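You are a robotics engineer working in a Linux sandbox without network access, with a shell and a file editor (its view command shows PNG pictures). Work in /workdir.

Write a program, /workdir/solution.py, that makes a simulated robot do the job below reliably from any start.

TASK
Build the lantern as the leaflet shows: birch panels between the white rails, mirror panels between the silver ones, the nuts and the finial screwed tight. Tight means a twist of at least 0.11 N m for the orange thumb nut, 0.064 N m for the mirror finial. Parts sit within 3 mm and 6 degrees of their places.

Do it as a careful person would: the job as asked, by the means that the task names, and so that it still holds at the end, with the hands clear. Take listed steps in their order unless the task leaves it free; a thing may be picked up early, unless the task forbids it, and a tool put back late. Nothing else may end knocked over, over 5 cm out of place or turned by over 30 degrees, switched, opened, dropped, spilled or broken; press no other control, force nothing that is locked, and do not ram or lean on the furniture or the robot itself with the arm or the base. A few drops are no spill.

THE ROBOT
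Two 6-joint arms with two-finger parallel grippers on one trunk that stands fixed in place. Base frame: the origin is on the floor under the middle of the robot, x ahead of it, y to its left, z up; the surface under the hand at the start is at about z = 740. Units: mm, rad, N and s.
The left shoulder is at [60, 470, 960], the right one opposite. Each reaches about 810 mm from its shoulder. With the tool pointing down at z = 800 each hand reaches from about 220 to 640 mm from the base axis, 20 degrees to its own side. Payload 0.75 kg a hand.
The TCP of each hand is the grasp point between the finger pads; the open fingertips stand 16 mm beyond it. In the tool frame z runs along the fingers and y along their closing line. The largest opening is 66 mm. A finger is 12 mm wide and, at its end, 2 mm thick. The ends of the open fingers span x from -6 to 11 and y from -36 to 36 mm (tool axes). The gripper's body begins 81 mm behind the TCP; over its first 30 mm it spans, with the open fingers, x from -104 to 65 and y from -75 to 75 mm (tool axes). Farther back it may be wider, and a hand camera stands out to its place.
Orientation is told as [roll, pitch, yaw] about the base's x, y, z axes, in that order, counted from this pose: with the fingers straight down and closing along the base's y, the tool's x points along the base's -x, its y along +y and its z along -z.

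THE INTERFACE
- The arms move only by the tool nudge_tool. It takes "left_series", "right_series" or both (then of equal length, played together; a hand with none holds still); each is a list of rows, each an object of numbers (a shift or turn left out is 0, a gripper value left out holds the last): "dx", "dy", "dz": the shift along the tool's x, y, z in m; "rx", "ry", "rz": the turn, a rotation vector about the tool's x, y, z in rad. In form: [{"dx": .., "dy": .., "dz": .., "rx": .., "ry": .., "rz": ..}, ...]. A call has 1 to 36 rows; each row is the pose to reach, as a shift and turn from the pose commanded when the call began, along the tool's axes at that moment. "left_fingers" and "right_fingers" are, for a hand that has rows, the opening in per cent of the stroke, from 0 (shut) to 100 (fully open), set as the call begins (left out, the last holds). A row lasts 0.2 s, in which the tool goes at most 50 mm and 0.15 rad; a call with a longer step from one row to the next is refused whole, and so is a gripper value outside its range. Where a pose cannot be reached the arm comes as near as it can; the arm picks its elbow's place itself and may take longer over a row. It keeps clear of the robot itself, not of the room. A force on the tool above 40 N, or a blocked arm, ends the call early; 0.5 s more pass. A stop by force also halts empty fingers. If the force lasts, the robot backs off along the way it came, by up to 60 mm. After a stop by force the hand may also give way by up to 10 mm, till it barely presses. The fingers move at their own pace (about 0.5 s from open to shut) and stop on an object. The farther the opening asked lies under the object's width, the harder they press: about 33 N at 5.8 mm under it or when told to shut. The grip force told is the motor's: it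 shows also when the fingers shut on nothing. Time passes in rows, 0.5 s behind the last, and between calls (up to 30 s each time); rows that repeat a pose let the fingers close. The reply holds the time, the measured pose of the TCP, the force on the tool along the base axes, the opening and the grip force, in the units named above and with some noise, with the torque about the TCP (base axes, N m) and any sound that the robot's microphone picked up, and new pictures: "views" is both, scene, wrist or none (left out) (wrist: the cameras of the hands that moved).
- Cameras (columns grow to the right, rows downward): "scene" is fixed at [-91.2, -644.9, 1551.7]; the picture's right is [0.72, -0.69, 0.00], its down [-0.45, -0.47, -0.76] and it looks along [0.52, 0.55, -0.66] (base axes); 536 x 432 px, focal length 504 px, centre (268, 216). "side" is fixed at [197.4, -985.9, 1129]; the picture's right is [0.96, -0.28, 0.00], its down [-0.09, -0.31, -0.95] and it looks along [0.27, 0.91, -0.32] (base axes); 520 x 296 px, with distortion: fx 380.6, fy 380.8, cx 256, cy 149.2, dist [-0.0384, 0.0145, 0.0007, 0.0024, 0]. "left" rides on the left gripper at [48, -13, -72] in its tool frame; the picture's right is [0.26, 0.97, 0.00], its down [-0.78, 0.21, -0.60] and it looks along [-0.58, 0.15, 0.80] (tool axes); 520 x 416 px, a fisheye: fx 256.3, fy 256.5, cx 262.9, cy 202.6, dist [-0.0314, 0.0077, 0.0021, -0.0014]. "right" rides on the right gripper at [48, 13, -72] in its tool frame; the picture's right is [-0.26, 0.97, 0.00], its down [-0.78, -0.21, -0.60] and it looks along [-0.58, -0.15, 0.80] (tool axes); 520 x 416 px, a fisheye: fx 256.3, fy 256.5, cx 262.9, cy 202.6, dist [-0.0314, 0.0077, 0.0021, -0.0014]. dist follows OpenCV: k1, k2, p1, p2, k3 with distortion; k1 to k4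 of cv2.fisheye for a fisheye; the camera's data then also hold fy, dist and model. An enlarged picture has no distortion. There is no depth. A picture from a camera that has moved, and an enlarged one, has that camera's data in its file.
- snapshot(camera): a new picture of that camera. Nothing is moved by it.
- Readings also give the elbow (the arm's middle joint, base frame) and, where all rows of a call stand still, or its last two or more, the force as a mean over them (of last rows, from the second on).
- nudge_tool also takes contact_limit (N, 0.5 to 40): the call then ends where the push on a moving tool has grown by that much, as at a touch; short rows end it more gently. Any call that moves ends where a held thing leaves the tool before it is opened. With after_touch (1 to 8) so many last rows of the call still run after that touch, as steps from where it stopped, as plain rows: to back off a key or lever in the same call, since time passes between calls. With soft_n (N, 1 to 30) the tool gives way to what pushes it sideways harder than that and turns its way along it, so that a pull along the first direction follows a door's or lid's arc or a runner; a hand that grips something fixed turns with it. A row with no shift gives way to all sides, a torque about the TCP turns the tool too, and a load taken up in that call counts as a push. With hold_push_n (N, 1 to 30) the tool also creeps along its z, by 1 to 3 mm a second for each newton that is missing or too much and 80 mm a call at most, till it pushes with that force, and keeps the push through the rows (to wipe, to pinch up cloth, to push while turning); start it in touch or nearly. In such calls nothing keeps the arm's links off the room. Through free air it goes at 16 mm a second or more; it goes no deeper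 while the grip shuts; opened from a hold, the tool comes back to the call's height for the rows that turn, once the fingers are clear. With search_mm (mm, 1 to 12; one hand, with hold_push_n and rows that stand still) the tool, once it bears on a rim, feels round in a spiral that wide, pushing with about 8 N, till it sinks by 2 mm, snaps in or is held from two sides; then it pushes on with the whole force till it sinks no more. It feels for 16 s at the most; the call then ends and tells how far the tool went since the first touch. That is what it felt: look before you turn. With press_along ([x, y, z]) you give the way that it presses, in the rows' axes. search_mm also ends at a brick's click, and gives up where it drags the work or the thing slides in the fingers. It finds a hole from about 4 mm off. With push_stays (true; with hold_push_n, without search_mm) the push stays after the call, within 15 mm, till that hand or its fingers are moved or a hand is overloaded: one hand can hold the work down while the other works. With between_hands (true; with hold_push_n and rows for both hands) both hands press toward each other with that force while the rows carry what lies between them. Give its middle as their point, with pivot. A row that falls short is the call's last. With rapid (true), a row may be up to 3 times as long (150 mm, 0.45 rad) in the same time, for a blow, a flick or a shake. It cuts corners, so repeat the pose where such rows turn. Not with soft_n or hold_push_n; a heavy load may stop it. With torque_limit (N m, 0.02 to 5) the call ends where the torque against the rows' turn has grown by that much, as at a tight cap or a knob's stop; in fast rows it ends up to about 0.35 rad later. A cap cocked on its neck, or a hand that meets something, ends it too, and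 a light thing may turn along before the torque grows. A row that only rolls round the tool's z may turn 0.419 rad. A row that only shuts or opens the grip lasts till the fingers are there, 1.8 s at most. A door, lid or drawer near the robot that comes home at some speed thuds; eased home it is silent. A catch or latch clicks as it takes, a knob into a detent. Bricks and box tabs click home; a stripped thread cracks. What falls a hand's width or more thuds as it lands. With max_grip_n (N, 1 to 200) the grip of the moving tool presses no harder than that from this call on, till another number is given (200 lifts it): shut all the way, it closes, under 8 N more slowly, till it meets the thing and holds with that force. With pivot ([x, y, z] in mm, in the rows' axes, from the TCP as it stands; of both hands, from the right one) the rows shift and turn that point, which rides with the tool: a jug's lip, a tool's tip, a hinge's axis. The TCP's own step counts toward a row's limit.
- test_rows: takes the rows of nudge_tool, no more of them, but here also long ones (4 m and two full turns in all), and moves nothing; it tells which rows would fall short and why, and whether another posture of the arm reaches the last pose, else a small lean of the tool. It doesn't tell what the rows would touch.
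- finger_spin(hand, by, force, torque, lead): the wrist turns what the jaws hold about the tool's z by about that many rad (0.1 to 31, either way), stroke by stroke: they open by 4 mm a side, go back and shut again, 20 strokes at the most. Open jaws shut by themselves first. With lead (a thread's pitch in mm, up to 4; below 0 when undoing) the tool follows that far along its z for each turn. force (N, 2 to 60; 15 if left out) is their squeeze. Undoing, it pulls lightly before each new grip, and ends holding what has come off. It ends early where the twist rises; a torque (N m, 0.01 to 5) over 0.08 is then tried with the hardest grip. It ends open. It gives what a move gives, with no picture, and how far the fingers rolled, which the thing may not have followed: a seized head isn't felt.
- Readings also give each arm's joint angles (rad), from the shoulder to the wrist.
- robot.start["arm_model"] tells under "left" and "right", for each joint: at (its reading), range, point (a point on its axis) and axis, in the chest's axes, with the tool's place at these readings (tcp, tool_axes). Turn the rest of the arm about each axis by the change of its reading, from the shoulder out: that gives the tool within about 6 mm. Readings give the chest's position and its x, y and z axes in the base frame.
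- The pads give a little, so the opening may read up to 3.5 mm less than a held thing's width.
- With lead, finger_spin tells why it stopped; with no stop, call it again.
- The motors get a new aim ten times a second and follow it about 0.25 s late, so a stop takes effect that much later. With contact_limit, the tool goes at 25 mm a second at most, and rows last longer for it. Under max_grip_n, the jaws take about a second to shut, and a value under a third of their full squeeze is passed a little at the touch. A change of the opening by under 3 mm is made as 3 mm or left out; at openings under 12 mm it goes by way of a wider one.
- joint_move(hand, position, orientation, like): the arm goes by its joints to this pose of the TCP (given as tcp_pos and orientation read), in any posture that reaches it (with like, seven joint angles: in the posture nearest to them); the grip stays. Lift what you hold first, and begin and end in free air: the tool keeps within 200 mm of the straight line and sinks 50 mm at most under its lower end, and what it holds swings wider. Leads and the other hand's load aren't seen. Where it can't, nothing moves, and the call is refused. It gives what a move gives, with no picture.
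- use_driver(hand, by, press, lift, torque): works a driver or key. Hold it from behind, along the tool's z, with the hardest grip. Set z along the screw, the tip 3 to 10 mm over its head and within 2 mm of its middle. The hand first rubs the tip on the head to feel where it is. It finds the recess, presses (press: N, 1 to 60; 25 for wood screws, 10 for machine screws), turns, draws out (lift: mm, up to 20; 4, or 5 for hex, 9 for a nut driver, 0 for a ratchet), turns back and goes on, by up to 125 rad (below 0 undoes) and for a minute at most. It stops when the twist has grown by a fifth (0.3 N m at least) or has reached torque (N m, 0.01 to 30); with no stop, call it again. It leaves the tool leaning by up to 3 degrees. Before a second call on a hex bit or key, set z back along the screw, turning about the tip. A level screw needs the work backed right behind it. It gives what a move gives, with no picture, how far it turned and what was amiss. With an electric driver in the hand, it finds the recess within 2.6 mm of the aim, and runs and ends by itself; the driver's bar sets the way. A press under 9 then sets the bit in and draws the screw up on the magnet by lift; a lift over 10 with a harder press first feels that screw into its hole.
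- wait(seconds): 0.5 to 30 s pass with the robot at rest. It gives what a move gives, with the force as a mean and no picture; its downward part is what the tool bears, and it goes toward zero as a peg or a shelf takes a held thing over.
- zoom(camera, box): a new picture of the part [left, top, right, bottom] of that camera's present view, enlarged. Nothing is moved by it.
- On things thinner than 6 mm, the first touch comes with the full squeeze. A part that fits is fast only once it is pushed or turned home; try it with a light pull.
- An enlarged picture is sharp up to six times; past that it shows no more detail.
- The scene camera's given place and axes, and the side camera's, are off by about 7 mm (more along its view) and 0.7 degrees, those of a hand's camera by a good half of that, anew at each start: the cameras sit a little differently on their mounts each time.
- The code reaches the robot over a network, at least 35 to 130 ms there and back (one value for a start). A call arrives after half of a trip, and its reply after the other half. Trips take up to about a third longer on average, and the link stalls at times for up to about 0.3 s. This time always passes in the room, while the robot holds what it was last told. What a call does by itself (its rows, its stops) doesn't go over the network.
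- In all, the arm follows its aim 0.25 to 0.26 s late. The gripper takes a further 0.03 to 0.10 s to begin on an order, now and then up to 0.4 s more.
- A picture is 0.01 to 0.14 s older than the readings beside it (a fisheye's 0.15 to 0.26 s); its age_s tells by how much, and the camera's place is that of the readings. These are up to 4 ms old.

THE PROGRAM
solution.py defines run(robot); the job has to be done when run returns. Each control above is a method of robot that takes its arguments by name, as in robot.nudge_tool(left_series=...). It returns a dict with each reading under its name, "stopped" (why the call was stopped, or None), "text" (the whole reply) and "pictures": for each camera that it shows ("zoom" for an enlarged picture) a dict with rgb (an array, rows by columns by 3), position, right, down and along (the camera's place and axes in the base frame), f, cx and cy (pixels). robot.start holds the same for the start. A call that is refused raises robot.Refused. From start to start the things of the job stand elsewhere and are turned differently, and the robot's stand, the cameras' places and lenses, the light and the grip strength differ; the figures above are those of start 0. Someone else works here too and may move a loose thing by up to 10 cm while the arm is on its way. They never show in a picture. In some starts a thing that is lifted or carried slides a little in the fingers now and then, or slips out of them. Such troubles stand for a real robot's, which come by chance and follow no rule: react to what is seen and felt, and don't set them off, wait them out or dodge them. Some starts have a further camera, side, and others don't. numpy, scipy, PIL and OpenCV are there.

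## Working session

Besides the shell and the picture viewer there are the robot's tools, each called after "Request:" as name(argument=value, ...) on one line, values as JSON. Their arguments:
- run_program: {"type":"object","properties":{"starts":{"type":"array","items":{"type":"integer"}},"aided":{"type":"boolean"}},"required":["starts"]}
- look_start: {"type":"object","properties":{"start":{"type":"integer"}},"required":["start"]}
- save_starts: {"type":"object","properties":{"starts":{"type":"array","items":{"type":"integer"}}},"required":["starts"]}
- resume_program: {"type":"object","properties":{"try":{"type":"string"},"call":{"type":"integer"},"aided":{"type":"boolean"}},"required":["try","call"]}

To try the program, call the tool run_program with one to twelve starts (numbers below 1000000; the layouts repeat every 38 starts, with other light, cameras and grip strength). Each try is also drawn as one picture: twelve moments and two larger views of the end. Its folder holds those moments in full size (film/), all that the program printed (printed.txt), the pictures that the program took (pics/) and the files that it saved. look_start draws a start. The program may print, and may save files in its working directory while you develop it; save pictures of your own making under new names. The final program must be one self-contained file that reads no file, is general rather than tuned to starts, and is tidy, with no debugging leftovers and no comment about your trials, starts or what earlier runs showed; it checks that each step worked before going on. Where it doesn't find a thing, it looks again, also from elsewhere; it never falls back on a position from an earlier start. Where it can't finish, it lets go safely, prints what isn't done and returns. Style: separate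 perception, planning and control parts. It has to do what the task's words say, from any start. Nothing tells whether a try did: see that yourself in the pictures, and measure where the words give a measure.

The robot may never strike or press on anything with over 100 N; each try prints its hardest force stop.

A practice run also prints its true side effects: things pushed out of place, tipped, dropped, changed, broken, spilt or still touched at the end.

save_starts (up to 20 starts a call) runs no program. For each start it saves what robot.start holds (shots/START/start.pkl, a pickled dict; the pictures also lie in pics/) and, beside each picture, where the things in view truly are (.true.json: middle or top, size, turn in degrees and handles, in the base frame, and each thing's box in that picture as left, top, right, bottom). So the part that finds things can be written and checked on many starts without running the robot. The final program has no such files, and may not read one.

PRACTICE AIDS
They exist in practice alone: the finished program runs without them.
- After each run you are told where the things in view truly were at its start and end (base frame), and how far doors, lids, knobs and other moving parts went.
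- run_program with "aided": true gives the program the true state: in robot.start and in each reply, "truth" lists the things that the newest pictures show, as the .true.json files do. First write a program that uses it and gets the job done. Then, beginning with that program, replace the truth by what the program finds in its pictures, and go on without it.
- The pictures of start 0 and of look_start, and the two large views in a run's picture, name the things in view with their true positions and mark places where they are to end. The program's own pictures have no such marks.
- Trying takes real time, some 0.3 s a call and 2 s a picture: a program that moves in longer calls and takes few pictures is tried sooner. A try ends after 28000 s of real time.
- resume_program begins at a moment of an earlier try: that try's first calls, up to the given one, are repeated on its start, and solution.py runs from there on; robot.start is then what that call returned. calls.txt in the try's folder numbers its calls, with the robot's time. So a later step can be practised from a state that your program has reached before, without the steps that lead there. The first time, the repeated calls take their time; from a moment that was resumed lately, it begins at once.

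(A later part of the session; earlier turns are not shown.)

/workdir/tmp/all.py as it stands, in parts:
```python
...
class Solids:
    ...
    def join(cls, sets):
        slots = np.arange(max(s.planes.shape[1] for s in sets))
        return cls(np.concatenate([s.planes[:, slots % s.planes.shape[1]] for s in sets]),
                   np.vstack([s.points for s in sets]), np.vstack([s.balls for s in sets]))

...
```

```bash
cd /workdir; cat > tmp/aimstat.py <<'E'
import glob,re,numpy as np,collections
# each aim series ending in a PECK: number of tries, last misses, peck offset
rows=[]
for r in sorted(glob.glob('/workdir/runs/021_*')):
    ser=[]
    for l in open(r+'/log.txt'):
        w=l.replace('[',' ').replace(']',' ').replace('(',' ').replace(')',' ').replace(',',' ').replace(' panel','').split()
        if len(w)<3: continue
        if w[2]=='aim': ser.append((float(w[4]),float(w[6]),float(w[7])))
        elif w[2]=='PECK':
            if '169' not in r or w[3]!='nut': rows.append((r[-4:],w[3],ser,[float(x) for x in w[4:12]]))
            ser=[]
        else: ser=[]
n=collections.Counter(len(x[2]) for x in rows); print(sorted(n.items()))
for k in range(1,9):
    a=np.array([x[3] for x in rows if len(x[2])==k and x[3][0]==0 and x[3][1]==0])
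    if len(a): print(k,len(a),'offset rms %.2f'%np.sqrt((a[:,2:4]**2).sum(1).mean()),'missed',(a[:,4]>-1.5).sum())
for x in rows:
    if len(x[2])==8: print(x[0],x[1],' '.join('%.1f/%.1f'%s[:2] for s in x[2]),x[3][2:5])
E
python3 tmp/aimstat.py
```

```text
[(1, 5), (2, 24), (3, 23), (4, 35), (5, 30), (6, 17), (7, 22), (8, 92)]
1 5 offset rms 0.65 missed 5
2 23 offset rms 1.41 missed 2
3 21 offset rms 1.39 missed 5
4 33 offset rms 1.53 missed 7
5 29 offset rms 1.58 missed 6
6 17 offset rms 1.37 missed 1
7 19 offset rms 1.52 missed 3
8 86 offset rms 1.89 missed 25
1147 post -2.0/-1.2 0.9/-1.0 1.1/1.2 0.6/-0.3 -1.5/-1.8 0.0/-1.0 0.4/1.6 0.3/0.5 [0.54, 0.76, -5.2]
1147 post 0.7/-1.2 0.7/-0.8 0.8/1.1 -1.7/-0.5 -0.2/-0.6 -0.1/-0.6 -0.2/-0.6 -0.1/2.3 [0.03, 0.7, -4.07]
1147 post 0.2/-1.5 0.2/-1.0 0.6/0.3 0.8/0.8 0.3/1.1 -0.1/-1.0 0.1/-0.8 0.0/1.0 [0.95, 1.14, -3.8]
1147 post 1.5/-0.4 1.0/-1.2 -1.3/0.0 -0.5/-0.8 0.2/-0.8 0.5/0.6 0.3/0.9 -0.1/-0.3 [0.42, 1.4, -4.58]
1147 mirror 1.4/-3.8 -0.6/-1.3 -1.1/-0.8 -1.1/-1.2 -1.0/-1.4 -0.6/-1.0 -0.4/-1.9 1.3/-1.5 [0.52, 3.02, -3.23]
1147 mirror 0.8/-3.7 -0.5/-0.5 -0.6/-1.5 0.1/0.5 0.1/-0.6 0.1/-0.7 0.2/1.7 -0.2/-0.8 [-0.34, 1.2, -1.97]
1147 nut -1.3/1.1 -1.2/-0.7 0.8/1.2 0.7/0.7 0.2/0.6 0.1/-2.1 0.4/0.4 -0.3/0.6 [0.25, -0.18, -0.65]
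1150 post -0.1/-0.9 -0.6/0.3 -0.7/0.6 -0.5/-0.0 -0.3/-0.6 -0.3/1.4 -0.1/-0.9 -0.5/-1.4 [-1.39, -3.36, 0.4]
1150 post -1.4/-1.1 -1.1/-0.7 -1.3/0.1 0.6/-0.2 0.6/-0.7 -0.5/0.5 -0.7/-0.7 -0.7/0.4 [-0.2, 0.36, -8.76]
1150 birch 1.1/-4.9 0.4/-0.8 0.4/1.1 -0.6/-0.7 0.3/-0.8 1.2/0.9 1.3/-0.2 -0.3/-1.6 [1.53, 3.65, -4.42]
1150 mirror 0.8/-3.0 1.2/-0.6 0.3/0.6 0.0/-2.0 0.3/-0.7 1.6/-0.1 1.3/-0.4 1.0/-0.8 [2.39, 1.71, -4.16]
t117 post 0.3/-1.6 0.5/-1.6 0.4/-0.3 0.3/-0.8 0.7/-1.1 0.3/0.6 0.4/-0.6 0.7/-1.4 [0.57, 0.58, -5.79]
t117 post 2.1/-1.4 -0.9/-1.4 0.9/-0.4 1.0/-0.2 0.6/-0.2 0.6/-0.2 -1.4/-0.2 -1.2/-0.2 [0.81, 0.74, -5.01]
t117 birch 1.1/-3.4 1.3/0.4 1.2/-0.0 1.2/-0.3 -0.4/-1.4 -0.3/-1.0 1.1/0.8 1.1/0.8 [0.98, 1.83, -4.2]
t117 frame -0.3/-0.5 0.3/1.1 0.4/-0.9 -1.2/-0.1 -1.4/-0.2 -0.8/-0.2 1.2/-0.1 0.8/-0.0 [-0.06, 1.72, -3.9]
t129 birch -0.0/-4.5 0.6/1.0 0.4/0.2 0.0/-0.7 0.1/-0.6 0.6/1.2 0.7/-0.9 0.6/0.5 [1.15, 2.55, -4.98]
t129 birch -1.9/-4.1 -1.5/0.6 0.5/0.1 -0.1/-1.3 -0.5/-0.8 -1.0/-0.9 -0.9/-0.3 -0.3/-0.8 [-0.19, 1.71, -2.12]
t129 mirror 0.6/-4.4 -3.3/1.2 -0.4/0.0 0.7/-1.0 0.5/-0.2 -0.5/-0.4 -0.5/-0.4 -0.4/-0.6 [0.38, 3.21, -6.04]
t129 mirror -1.8/-4.5 2.3/0.5 1.0/-0.9 1.8/0.3 1.3/-0.4 0.6/-0.9 0.5/-1.3 0.4/-1.4 [2.23, 2.44, -3.6]
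t129 mirror -0.6/-4.5 2.1/1.8 1.5/-0.4 0.4/-1.1 0.3/-1.0 0.4/-0.6 0.5/-0.3 0.4/-0.6 [2.56, 3.28, -4.61]
t129 frame -0.6/-0.7 -0.6/-0.2 -0.4/-0.2 -0.1/-1.0 -0.6/-0.8 -0.7/0.4 -0.1/1.0 0.1/-0.9 [0.19, 0.85, -2.98]
t129 nut -1.6/-1.0 0.1/1.1 0.7/-0.5 0.7/-0.5 -0.8/-0.1 -1.4/-0.2 -0.7/-0.1 0.2/-0.2 [0.3, 0.11, -0.76]
t129 nut -2.2/-2.1 -0.4/-0.8 -0.4/-0.9 1.2/-0.1 1.2/0.3 -1.2/0.1 -1.5/0.2 0.5/0.3 [0.39, -0.4, -0.53]
t132 candle 0.6/-2.2 -0.0/0.7 -0.0/-0.6 -0.2/1.6 -0.2/1.3 -0.1/-0.3 -0.1/-0.5 0.0/0.9 [0.13, -0.87, 0.84]
t132 candle -0.7/-3.8 -0.6/-2.3 0.3/2.8 1.2/-1.9 1.2/0.1 0.4/0.5 -0.7/0.9 -0.1/-0.4 [-1.33, -2.18, -1.93]
t132 post 0.0/-0.8 0.1/-0.6 0.1/0.7 0.6/0.4 -0.5/0.0 -0.5/-0.1 -0.4/-0.1 0.3/-0.1 [-0.69, -0.51, -4.1]
t132 post 0.2/-0.8 0.7/0.7 -0.6/-0.3 -0.7/-0.5 -0.5/-0.3 0.7/-0.4 0.4/-0.3 0.3/-0.3 [1.17, -1.39, 2.31]
t132 post -2.6/-1.3 1.1/-0.0 1.1/0.5 0.8/-0.1 -2.3/-0.3 -0.9/-0.5 -0.1/-0.5 0.1/0.2 [0.23, 0.12, -3.61]
t132 post 0.1/-1.7 1.2/-0.3 0.8/0.3 0.7/0.3 -1.3/0.3 -0.9/0.3 -0.4/0.4 0.4/0.5 [0.23, 0.3, -3.33]
t132 birch 0.3/-3.6 0.6/0.3 0.2/0.6 0.4/-0.1 0.6/-1.4 0.6/-0.6 -1.2/0.2 -1.9/0.4 [-0.95, 0.89, -4.89]
t132 mirror 0.3/-3.7 1.3/1.7 1.6/-0.9 0.6/-1.1 0.8/0.7 0.1/-2.4 0.4/-1.4 1.0/3.1 [1.14, 2.02, -4.5]
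t132 mirror 0.5/-3.3 0.8/0.1 0.9/-0.2 0.7/0.2 0.6/0.2 -0.4/0.8 1.1/0.3 1.9/-1.0 [2.22, 2.4, -5.0]
t132 nut -1.5/-0.4 -1.6/-0.8 -0.7/0.4 0.3/1.1 0.6/0.3 -0.5/-0.2 -0.6/-0.1 -0.7/-0.0 [0.6, -1.02, -0.7]
t132 nut 0.8/-2.5 -0.5/-1.3 -0.7/1.3 -0.7/-1.9 -0.6/-1.0 -0.5/1.2 0.6/-0.6 -2.0/-0.7 [-0.12, -3.23, -1.42]
t132 finial -0.6/-0.9 -0.7/-0.7 0.2/0.5 1.2/-1.3 -0.8/-1.6 -0.9/0.0 -0.6/-0.3 0.1/-1.3 [0.85, 0.85, 0.69]
t152 post 0.8/-2.0 -0.8/-0.3 -1.2/-0.1 1.2/0.2 1.0/0.5 -0.7/0.7 -0.7/0.5 -0.5/0.0 [1.0, -1.44, 0.01]
t152 post 0.8/-1.2 -0.7/-1.4 -0.4/-0.7 -0.4/2.1 0.3/-0.6 0.6/-1.2 0.9/-0.2 0.5/-0.4 [-0.8, 1.24, -4.17]
t152 post -2.1/-2.5 -0.9/-1.2 0.7/-0.7 -0.1/-0.5 -0.2/0.6 0.2/-0.6 0.2/-0.5 -0.2/-0.1 [0.44, 1.26, -5.05]
t152 post -1.1/-1.2 -0.7/-1.1 0.4/-0.1 0.5/0.3 -1.1/0.2 -1.1/0.1 0.7/0.0 -0.4/0.0 [-0.33, 0.67, -3.11]
t152 birch 0.2/-3.8 -0.4/-0.4 -0.7/-1.1 -1.2/-1.1 -0.8/-0.1 -0.7/0.7 0.4/-0.3 0.5/-1.6 [0.65, 2.93, -6.87]
t152 mirror 0.3/-4.0 -0.6/-1.5 -1.1/-0.3 -0.9/-0.6 -0.1/-1.2 -0.0/-0.8 -0.7/-0.0 -0.9/0.2 [-0.44, 2.47, -5.51]
t152 mirror -1.4/-4.4 0.6/1.1 -1.4/-0.9 -1.2/-0.2 1.1/0.1 0.2/-1.2 0.2/-0.8 0.2/0.4 [-0.22, -1.8, 1.24]
t152 mirror -0.4/-5.2 -0.1/-1.2 2.2/1.7 1.4/-0.3 1.1/-0.5 1.4/-0.3 1.5/-0.1 1.4/0.2 [-0.21, -0.24, -1.59]
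t152 nut -0.4/-1.8 0.5/-1.7 0.9/0.1 0.8/-0.4 1.0/-0.6 -0.6/0.4 0.7/0.7 1.4/-1.0 [-0.59, -1.39, 0.59]
t152 nut -0.6/-1.7 0.3/-1.1 0.7/-0.5 0.7/0.3 0.7/0.8 0.7/-0.3 0.2/-0.8 -0.1/-0.4 [-0.38, 0.18, -0.26]
t156 post 0.6/-1.2 -0.1/0.7 -0.6/-0.8 -0.5/-0.9 -0.2/-0.6 0.2/0.4 0.5/-0.7 0.6/-0.8 [0.96, 2.08, 0.43]
t156 birch 0.6/-5.5 0.8/-2.0 1.4/1.2 1.3/-1.2 -1.5/-1.2 0.1/0.7 1.1/-0.3 0.1/-1.2 [1.67, 1.83, -4.74]
t156 mirror 2.2/-5.3 -2.1/-0.4 -1.6/-0.2 1.1/-0.8 1.3/-1.0 0.9/-1.0 -0.6/-0.4 -0.6/-0.1 [0.26, 1.91, -5.95]
t156 mirror 0.1/-4.3 -0.1/2.1 -0.4/-0.7 -0.3/-0.4 -0.5/0.5 -0.8/-1.6 -0.9/2.3 -0.7/-2.8 [-0.13, 1.83, -6.56]
t156 mirror 0.2/-5.6 0.4/1.4 0.7/-0.9 0.6/-1.4 -0.5/-0.7 -0.5/-0.6 0.1/-0.5 0.1/-0.3 [1.43, 1.07, -1.87]
t156 nut 1.3/1.2 0.0/-2.3 -0.2/2.3 0.1/-0.6 0.1/1.2 -0.5/0.1 -0.4/0.4 -0.4/0.2 [0.32, 0.14, -0.39]
t168 post -0.4/-3.6 -0.3/0.5 0.3/0.5 0.2/-1.7 -0.5/-0.5 -0.8/-1.3 -0.4/-0.0 -0.6/-1.3 [-0.04, 0.71, -5.49]
t168 post 0.5/-0.8 0.4/-0.8 0.7/-0.2 1.3/1.5 0.4/-0.1 0.4/-0.8 0.6/-0.5 1.2/0.6 [-0.57, 0.32, -6.29]
t168 post 0.1/-2.5 -0.7/-0.4 -1.1/-1.4 -0.5/-0.1 0.6/-0.0 0.7/-0.2 1.0/-0.2 -0.4/0.1 [0.53, 2.64, -7.39]
t168 post -1.6/-1.3 0.5/-0.5 0.8/-0.5 -0.6/0.4 -0.9/-0.7 0.8/-0.1 0.7/0.3 -0.5/0.5 [-0.06, 2.37, 0.39]
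t168 post 1.4/-1.2 1.0/-0.3 -2.4/0.1 -1.3/0.0 0.7/-0.0 0.8/-0.1 0.4/-0.2 -0.2/-0.2 [0.76, 1.34, -3.46]
t168 birch 0.2/-5.4 0.1/2.5 0.1/-0.7 0.5/-1.1 1.9/1.5 2.0/-1.5 -0.4/-0.9 -0.2/0.2 [1.17, 1.98, -7.32]
t168 birch -0.6/-5.7 -0.8/2.6 -1.0/-1.5 -1.2/2.9 2.0/-0.9 1.4/0.9 0.3/-0.5 -0.3/0.1 [-0.06, -0.29, -3.5]
t168 roof -1.2/-0.2 0.1/-0.6 0.5/-0.5 0.3/0.0 0.7/-0.5 0.9/-0.4 -1.2/-1.6 -0.9/0.1 [-0.67, -0.2, -2.96]
t169 post 3.4/-1.9 0.8/1.6 -0.6/0.6 -0.4/-1.3 0.1/0.4 0.2/1.3 1.0/0.9 1.0/-1.5 [0.5, 2.11, -5.15]
t169 post 1.7/-1.9 1.5/-1.4 0.2/0.9 -0.0/-0.4 -0.6/-1.0 0.5/-0.1 -0.5/0.2 1.2/0.4 [0.62, 0.9, -4.5]
t169 post 0.8/-0.4 1.0/-1.1 0.8/-0.9 0.9/1.2 -0.2/1.3 0.0/-1.1 0.0/0.5 -0.0/-0.8 [0.36, 0.82, -5.63]
t169 post 2.4/-2.9 -0.4/-1.3 -0.6/0.4 -0.5/0.1 -0.5/0.1 -0.5/0.3 0.9/0.2 1.0/-0.0 [0.08, 1.68, -6.38]
t169 birch 0.3/-3.0 0.7/-0.3 0.5/-0.1 1.7/-1.0 1.4/1.5 -0.5/-1.2 -0.1/0.9 -0.4/-0.5 [0.14, 0.76, -4.91]
t169 mirror 1.4/-3.5 -0.5/-0.8 -2.0/0.4 -0.1/-0.7 0.7/-0.4 0.5/-0.1 -0.3/0.6 -0.9/-0.3 [-1.41, -0.1, 2.09]
t169 mirror -1.4/-4.0 -1.4/-1.6 -1.4/-0.2 0.6/-1.0 1.0/-1.0 0.4/-1.1 0.4/-1.2 0.4/-1.7 [-1.65, 0.06, 1.99]
t169 mirror -0.8/-1.4 -1.5/-0.7 -2.9/0.1 -3.0/0.8 -0.8/-0.7 0.6/-1.2 -2.0/-0.3 -1.8/-0.5 [-2.52, 1.48, 0.92]
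t169 mirror 1.4/-4.5 -0.1/-1.1 -1.1/-1.4 -2.5/-1.1 -2.7/-1.0 -4.0/-0.6 -4.5/0.8 -3.6/-0.7 [-5.14, -0.51, 1.84]
t169 mirror -0.8/-3.5 1.3/-0.5 2.2/1.2 0.6/-1.0 0.3/-1.1 1.3/-0.6 1.3/-0.3 1.3/-0.1 [2.3, 1.56, -4.5]
t169 mirror 0.7/-2.6 -4.2/-0.4 -4.7/-0.1 -4.5/-0.3 -3.2/-0.7 0.5/-2.0 -0.3/-1.6 -0.5/-1.8 [-1.71, 1.53, -3.42]
t171 post -1.0/-2.2 0.1/-1.2 0.3/0.7 1.0/1.2 0.5/-1.4 -1.7/0.1 -1.1/0.2 0.2/-0.2 [0.71, 1.55, -5.17]
t171 birch -0.0/-2.5 1.1/-0.1 1.1/0.5 0.6/0.1 0.6/-0.0 0.6/0.3 0.6/0.3 -0.4/0.3 [1.64, -2.88, 1.74]
t171 birch 0.2/-3.6 0.3/-0.8 -1.0/-0.4 -1.0/-0.5 -1.1/-0.7 -1.3/-1.4 0.5/-0.5 -0.0/-1.1 [0.36, 2.61, -4.4]
t171 mirror 1.1/-4.1 1.1/-1.7 -0.6/-1.6 -0.7/-1.8 -0.7/-1.6 -0.5/-0.6 -0.5/-0.7 -0.3/-0.7 [-0.01, 2.71, -4.55]
t171 mirror 0.5/-3.1 -0.9/0.1 -0.7/0.1 -0.8/-1.4 0.0/-0.3 0.6/-0.2 -0.6/-0.9 0.2/-0.2 [0.68, -0.66, 2.66]
t171 mirror -1.3/-2.6 -0.9/-2.1 -1.5/0.5 1.1/-0.8 1.5/-0.9 -1.8/-0.1 -2.2/-0.1 0.7/-0.2 [-1.24, -0.33, -2.23]
t171 mirror -0.4/-4.0 2.4/1.0 0.9/0.2 -0.1/-0.7 0.6/0.1 0.6/-1.0 0.9/-0.4 0.1/-1.5 [1.55, -0.89, 2.75]
t171 mirror -2.2/-3.2 0.1/-1.9 0.3/0.9 0.8/-0.7 0.4/0.1 0.4/0.1 0.4/-0.0 -1.0/-0.1 [-0.32, -0.43, 2.42]
t171 mirror -3.2/-2.4 1.5/-0.7 1.0/0.4 -0.1/0.6 -0.1/-1.2 0.6/-0.3 -0.5/-0.2 -1.0/-0.4 [1.27, -0.09, 2.85]
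t171 mirror 2.5/-3.0 1.1/-0.2 1.3/-0.2 1.3/-0.4 0.2/-1.5 1.0/-0.7 1.4/-0.0 1.8/0.1 [0.53, -1.69, 3.06]
t392 post -0.5/-1.1 -0.5/0.0 -0.6/0.0 -0.6/-0.5 0.1/-0.8 0.6/-0.7 0.7/0.6 0.2/0.6 [0.64, 1.82, -6.77]
t392 post -0.6/-2.2 -0.4/-0.5 0.0/0.6 0.4/1.1 1.0/-0.6 1.0/-0.3 0.4/-0.6 -0.3/0.1 [0.33, 0.91, -6.96]
rt52 post 0.7/-2.5 0.7/-0.7 0.2/2.0 -0.7/0.8 -0.3/-0.6 0.2/-0.6 0.4/0.5 0.5/0.6 [-0.57, 0.21, -5.12]
rt52 post 0.7/-1.4 0.5/-0.1 0.8/0.7 0.0/-1.0 0.4/-0.8 0.4/-0.7 0.0/0.6 0.4/-0.0 [-0.61, 0.86, -3.45]
rt52 post 2.1/-2.1 -0.8/1.2 -0.9/-1.1 0.3/-0.8 0.4/-0.2 0.5/-0.1 0.7/-1.2 0.6/-0.9 [0.09, 0.35, -5.28]
rt52 birch -1.2/-1.7 -1.3/-0.0 -1.0/0.0 -1.0/0.0 -1.0/0.1 -1.0/0.2 -0.9/-0.3 0.4/-0.2 [-1.58, -1.26, 1.58]
rt52 birch -1.3/-3.0 -2.2/-0.9 -2.3/1.2 -1.5/0.2 -1.3/0.1 -1.4/0.0 -1.3/-0.1 -1.2/-0.1 [-0.06, 0.72, -4.95]
rt52 birch 0.5/-3.7 1.1/0.8 1.2/-0.9 0.8/-0.5 -1.5/-0.1 -0.1/-0.8 -0.1/1.5 0.1/-0.8 [0.03, -0.05, -2.86]
rt52 birch 0.2/-3.9 -0.3/-1.4 -0.6/-0.5 -0.6/-0.4 -0.6/0.1 -0.7/0.0 -0.6/0.2 -0.6/0.3 [-0.57, 0.83, -3.29]
rt52 birch -0.9/-3.5 -1.1/0.2 -1.6/0.5 -0.1/-1.7 -1.3/0.1 -1.4/0.2 -1.4/0.0 -1.1/-0.2 [-1.39, -0.71, 1.63]
rt52 mirror 0.0/-3.2 -0.2/-0.7 -0.4/0.5 -0.7/1.0 -0.9/-0.3 -1.0/-1.2 0.7/0.2 0.4/0.2 [0.67, 0.58, -5.97]
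rt52 finial 1.3/0.9 1.4/-1.0 0.8/1.4 0.5/0.9 -0.4/-1.6 -0.6/0.6 0.6/-1.3 0.8/0.5 [1.29, 0.25, 1.24]
```

```bash
cd /workdir; awk '$1>=176 && $1<=200' runs/021_start117/log.txt | grep -vE "aim|anchor" | cut -c1-150;  awk '$1>=282 && $1<=305' runs/021_start117/log.txt | grep -vE "aim|anchor" | cut -c1-150; cat dev/sub.py; sed -n '/^def slid/,/^def /p' src/*.py; cat src/e_vision.py | sed -n '/^def fit_held/,$p'; grep -n "def fit_placed" -A14 src/*.py
```

```text
 179  252.0 PECK post (0, 0) [ 0.32  0.84 -4.82] [0.35 1.72 0.08]
 180  253.8 lower 93.27 [-0.04 -9.73 92.24] [-0.28 -2.09  0.24] [3.6, -2.2, 16.4]
 183  254.7 held post 0.77 112 [0.74 9.47 5.13] [0.51 7.33 0.17] [0.21 0.27 0.31]
 184  257.0 lower 86.02 [ 0.59 -0.45 71.31] [ 0.1  -0.14 -0.03] [6.4, -6.0, -0.5]
 185  258.8 lower 59.11 [ 0.82 -0.71 44.1 ] [-0.05 -0.14  0.05] [0.9, -0.5, 4.0]
 186  260.6 lower 31.90 [ 1.06 -0.7  16.39] [-0.09 -0.28  0.35] [1.0, 0.2, 4.2]
 187  262.1 lower 12.80 [ 1.44 -0.5  -2.94] [ 0.   -0.25  0.06] [1.3, 0.1, 3.1]
 194  267.5 placed post 0.77 166 [ 0.54  0.39 -0.84 -0.27  0.21 -0.  ] [0.21 0.31 0.21]
 194  267.5 CHECKPOINT post cpu 24.35 wall 649.73
 194  267.5 PLAN post left 0.31 10.00 True [-56.4  -32.56  15.8 ] 0.00 0.00 70.00
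 195  270.8 travel left 9 17.35 True
 196  270.8 seen post 0.92 0.67 113 [ 0.75  0.05 -0.14 -0.25 -0.32  1.45]
 285  379.6 PECK post (0, 0) [ 0.81  0.74 -5.01] [ 0.21  1.46 -0.33]
 286  381.4 lower 93.08 [ -4.92 -15.26 101.35] [-0.41 -3.83  0.22] [4.1, -5.5, 23.9]
 289  382.2 held post 0.72 130 [ 5.43 15.56  0.1 ] [ 0.77 12.6   0.07] [0.2  0.22 0.38]
 290  384.4 lower 89.50 [ 0.51 -1.04 75.4 ] [ 0.1  -0.1   0.09] [7.0, -7.2, -1.1]
 291  386.2 lower 63.20 [ 0.62 -1.2  48.21] [ 0.01 -0.15 -0.13] [1.0, -1.6, 2.9]
 292  388.0 lower 36.01 [ 0.7  -0.98 21.85] [-0.07  0.   -0.25] [0.7, -0.2, 3.2]
 293  389.6 lower 12.80 [ 1.25 -1.1  -2.56] [ 0.19 -0.1   0.29] [2.0, -0.2, 3.7]
 300  395.3 placed post 0.73 207 [ 0.05 -0.17 -0.58 -0.03  0.34  0.01] [0.21 0.14 0.19]
 300  395.3 CHECKPOINT birch panel cpu 28.40 wall 1001.26
 300  395.3 PLAN birch panel left 0.55 10.00 True [ 28.2  -48.84  15.8 ] 0.00 0.00 75.00
 301  398.6 travel left 8 5.48 True
 302  398.6 seen birch panel 0.74 0.65 100 [ 0.51 -0.04 -0.28  0.18  0.01  1.2 ]
def sub(p,*pairs):
    p='/workdir/'+p; s=open(p).read()
    for a,b in pairs:
        assert a in s,(p,a); s=s.replace(a,b)
    open(p,'w').write(s)
def slid(reference, in_hand):
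    """The pose in the hand nearest to a given one that a part can slide to between the pads from a reference."""
    pads = shift(*PAD)
    twist = to_twist(inverse(pads) @ in_hand @ inverse(reference) @ pads)
    return pads @ from_twist(twist * [1, 0, 1, 0, 1, 0]) @ inverse(pads) @ reference


def fit_held(kind, tool, in_hand, views):
src/g_finding.py:397:def fit_placed(kind, guess, views):
src/g_finding.py-398-    """Fits a part that was put in a place; it may have stuck higher up."""
src/g_finding.py-399-    cov = spread((1, 1, 2), 1.5)
src/g_finding.py-400-    result = fit(kind, guess, cov, views)
src/g_finding.py-401-    if result.match < 0.7:
src/g_finding.py-402-        result = fit_again(result, kind, [shift(z=rise) @ guess for rise in (0, 5, 10, 15)], 3 * cov, views)
src/g_finding.py-403-    return result
```

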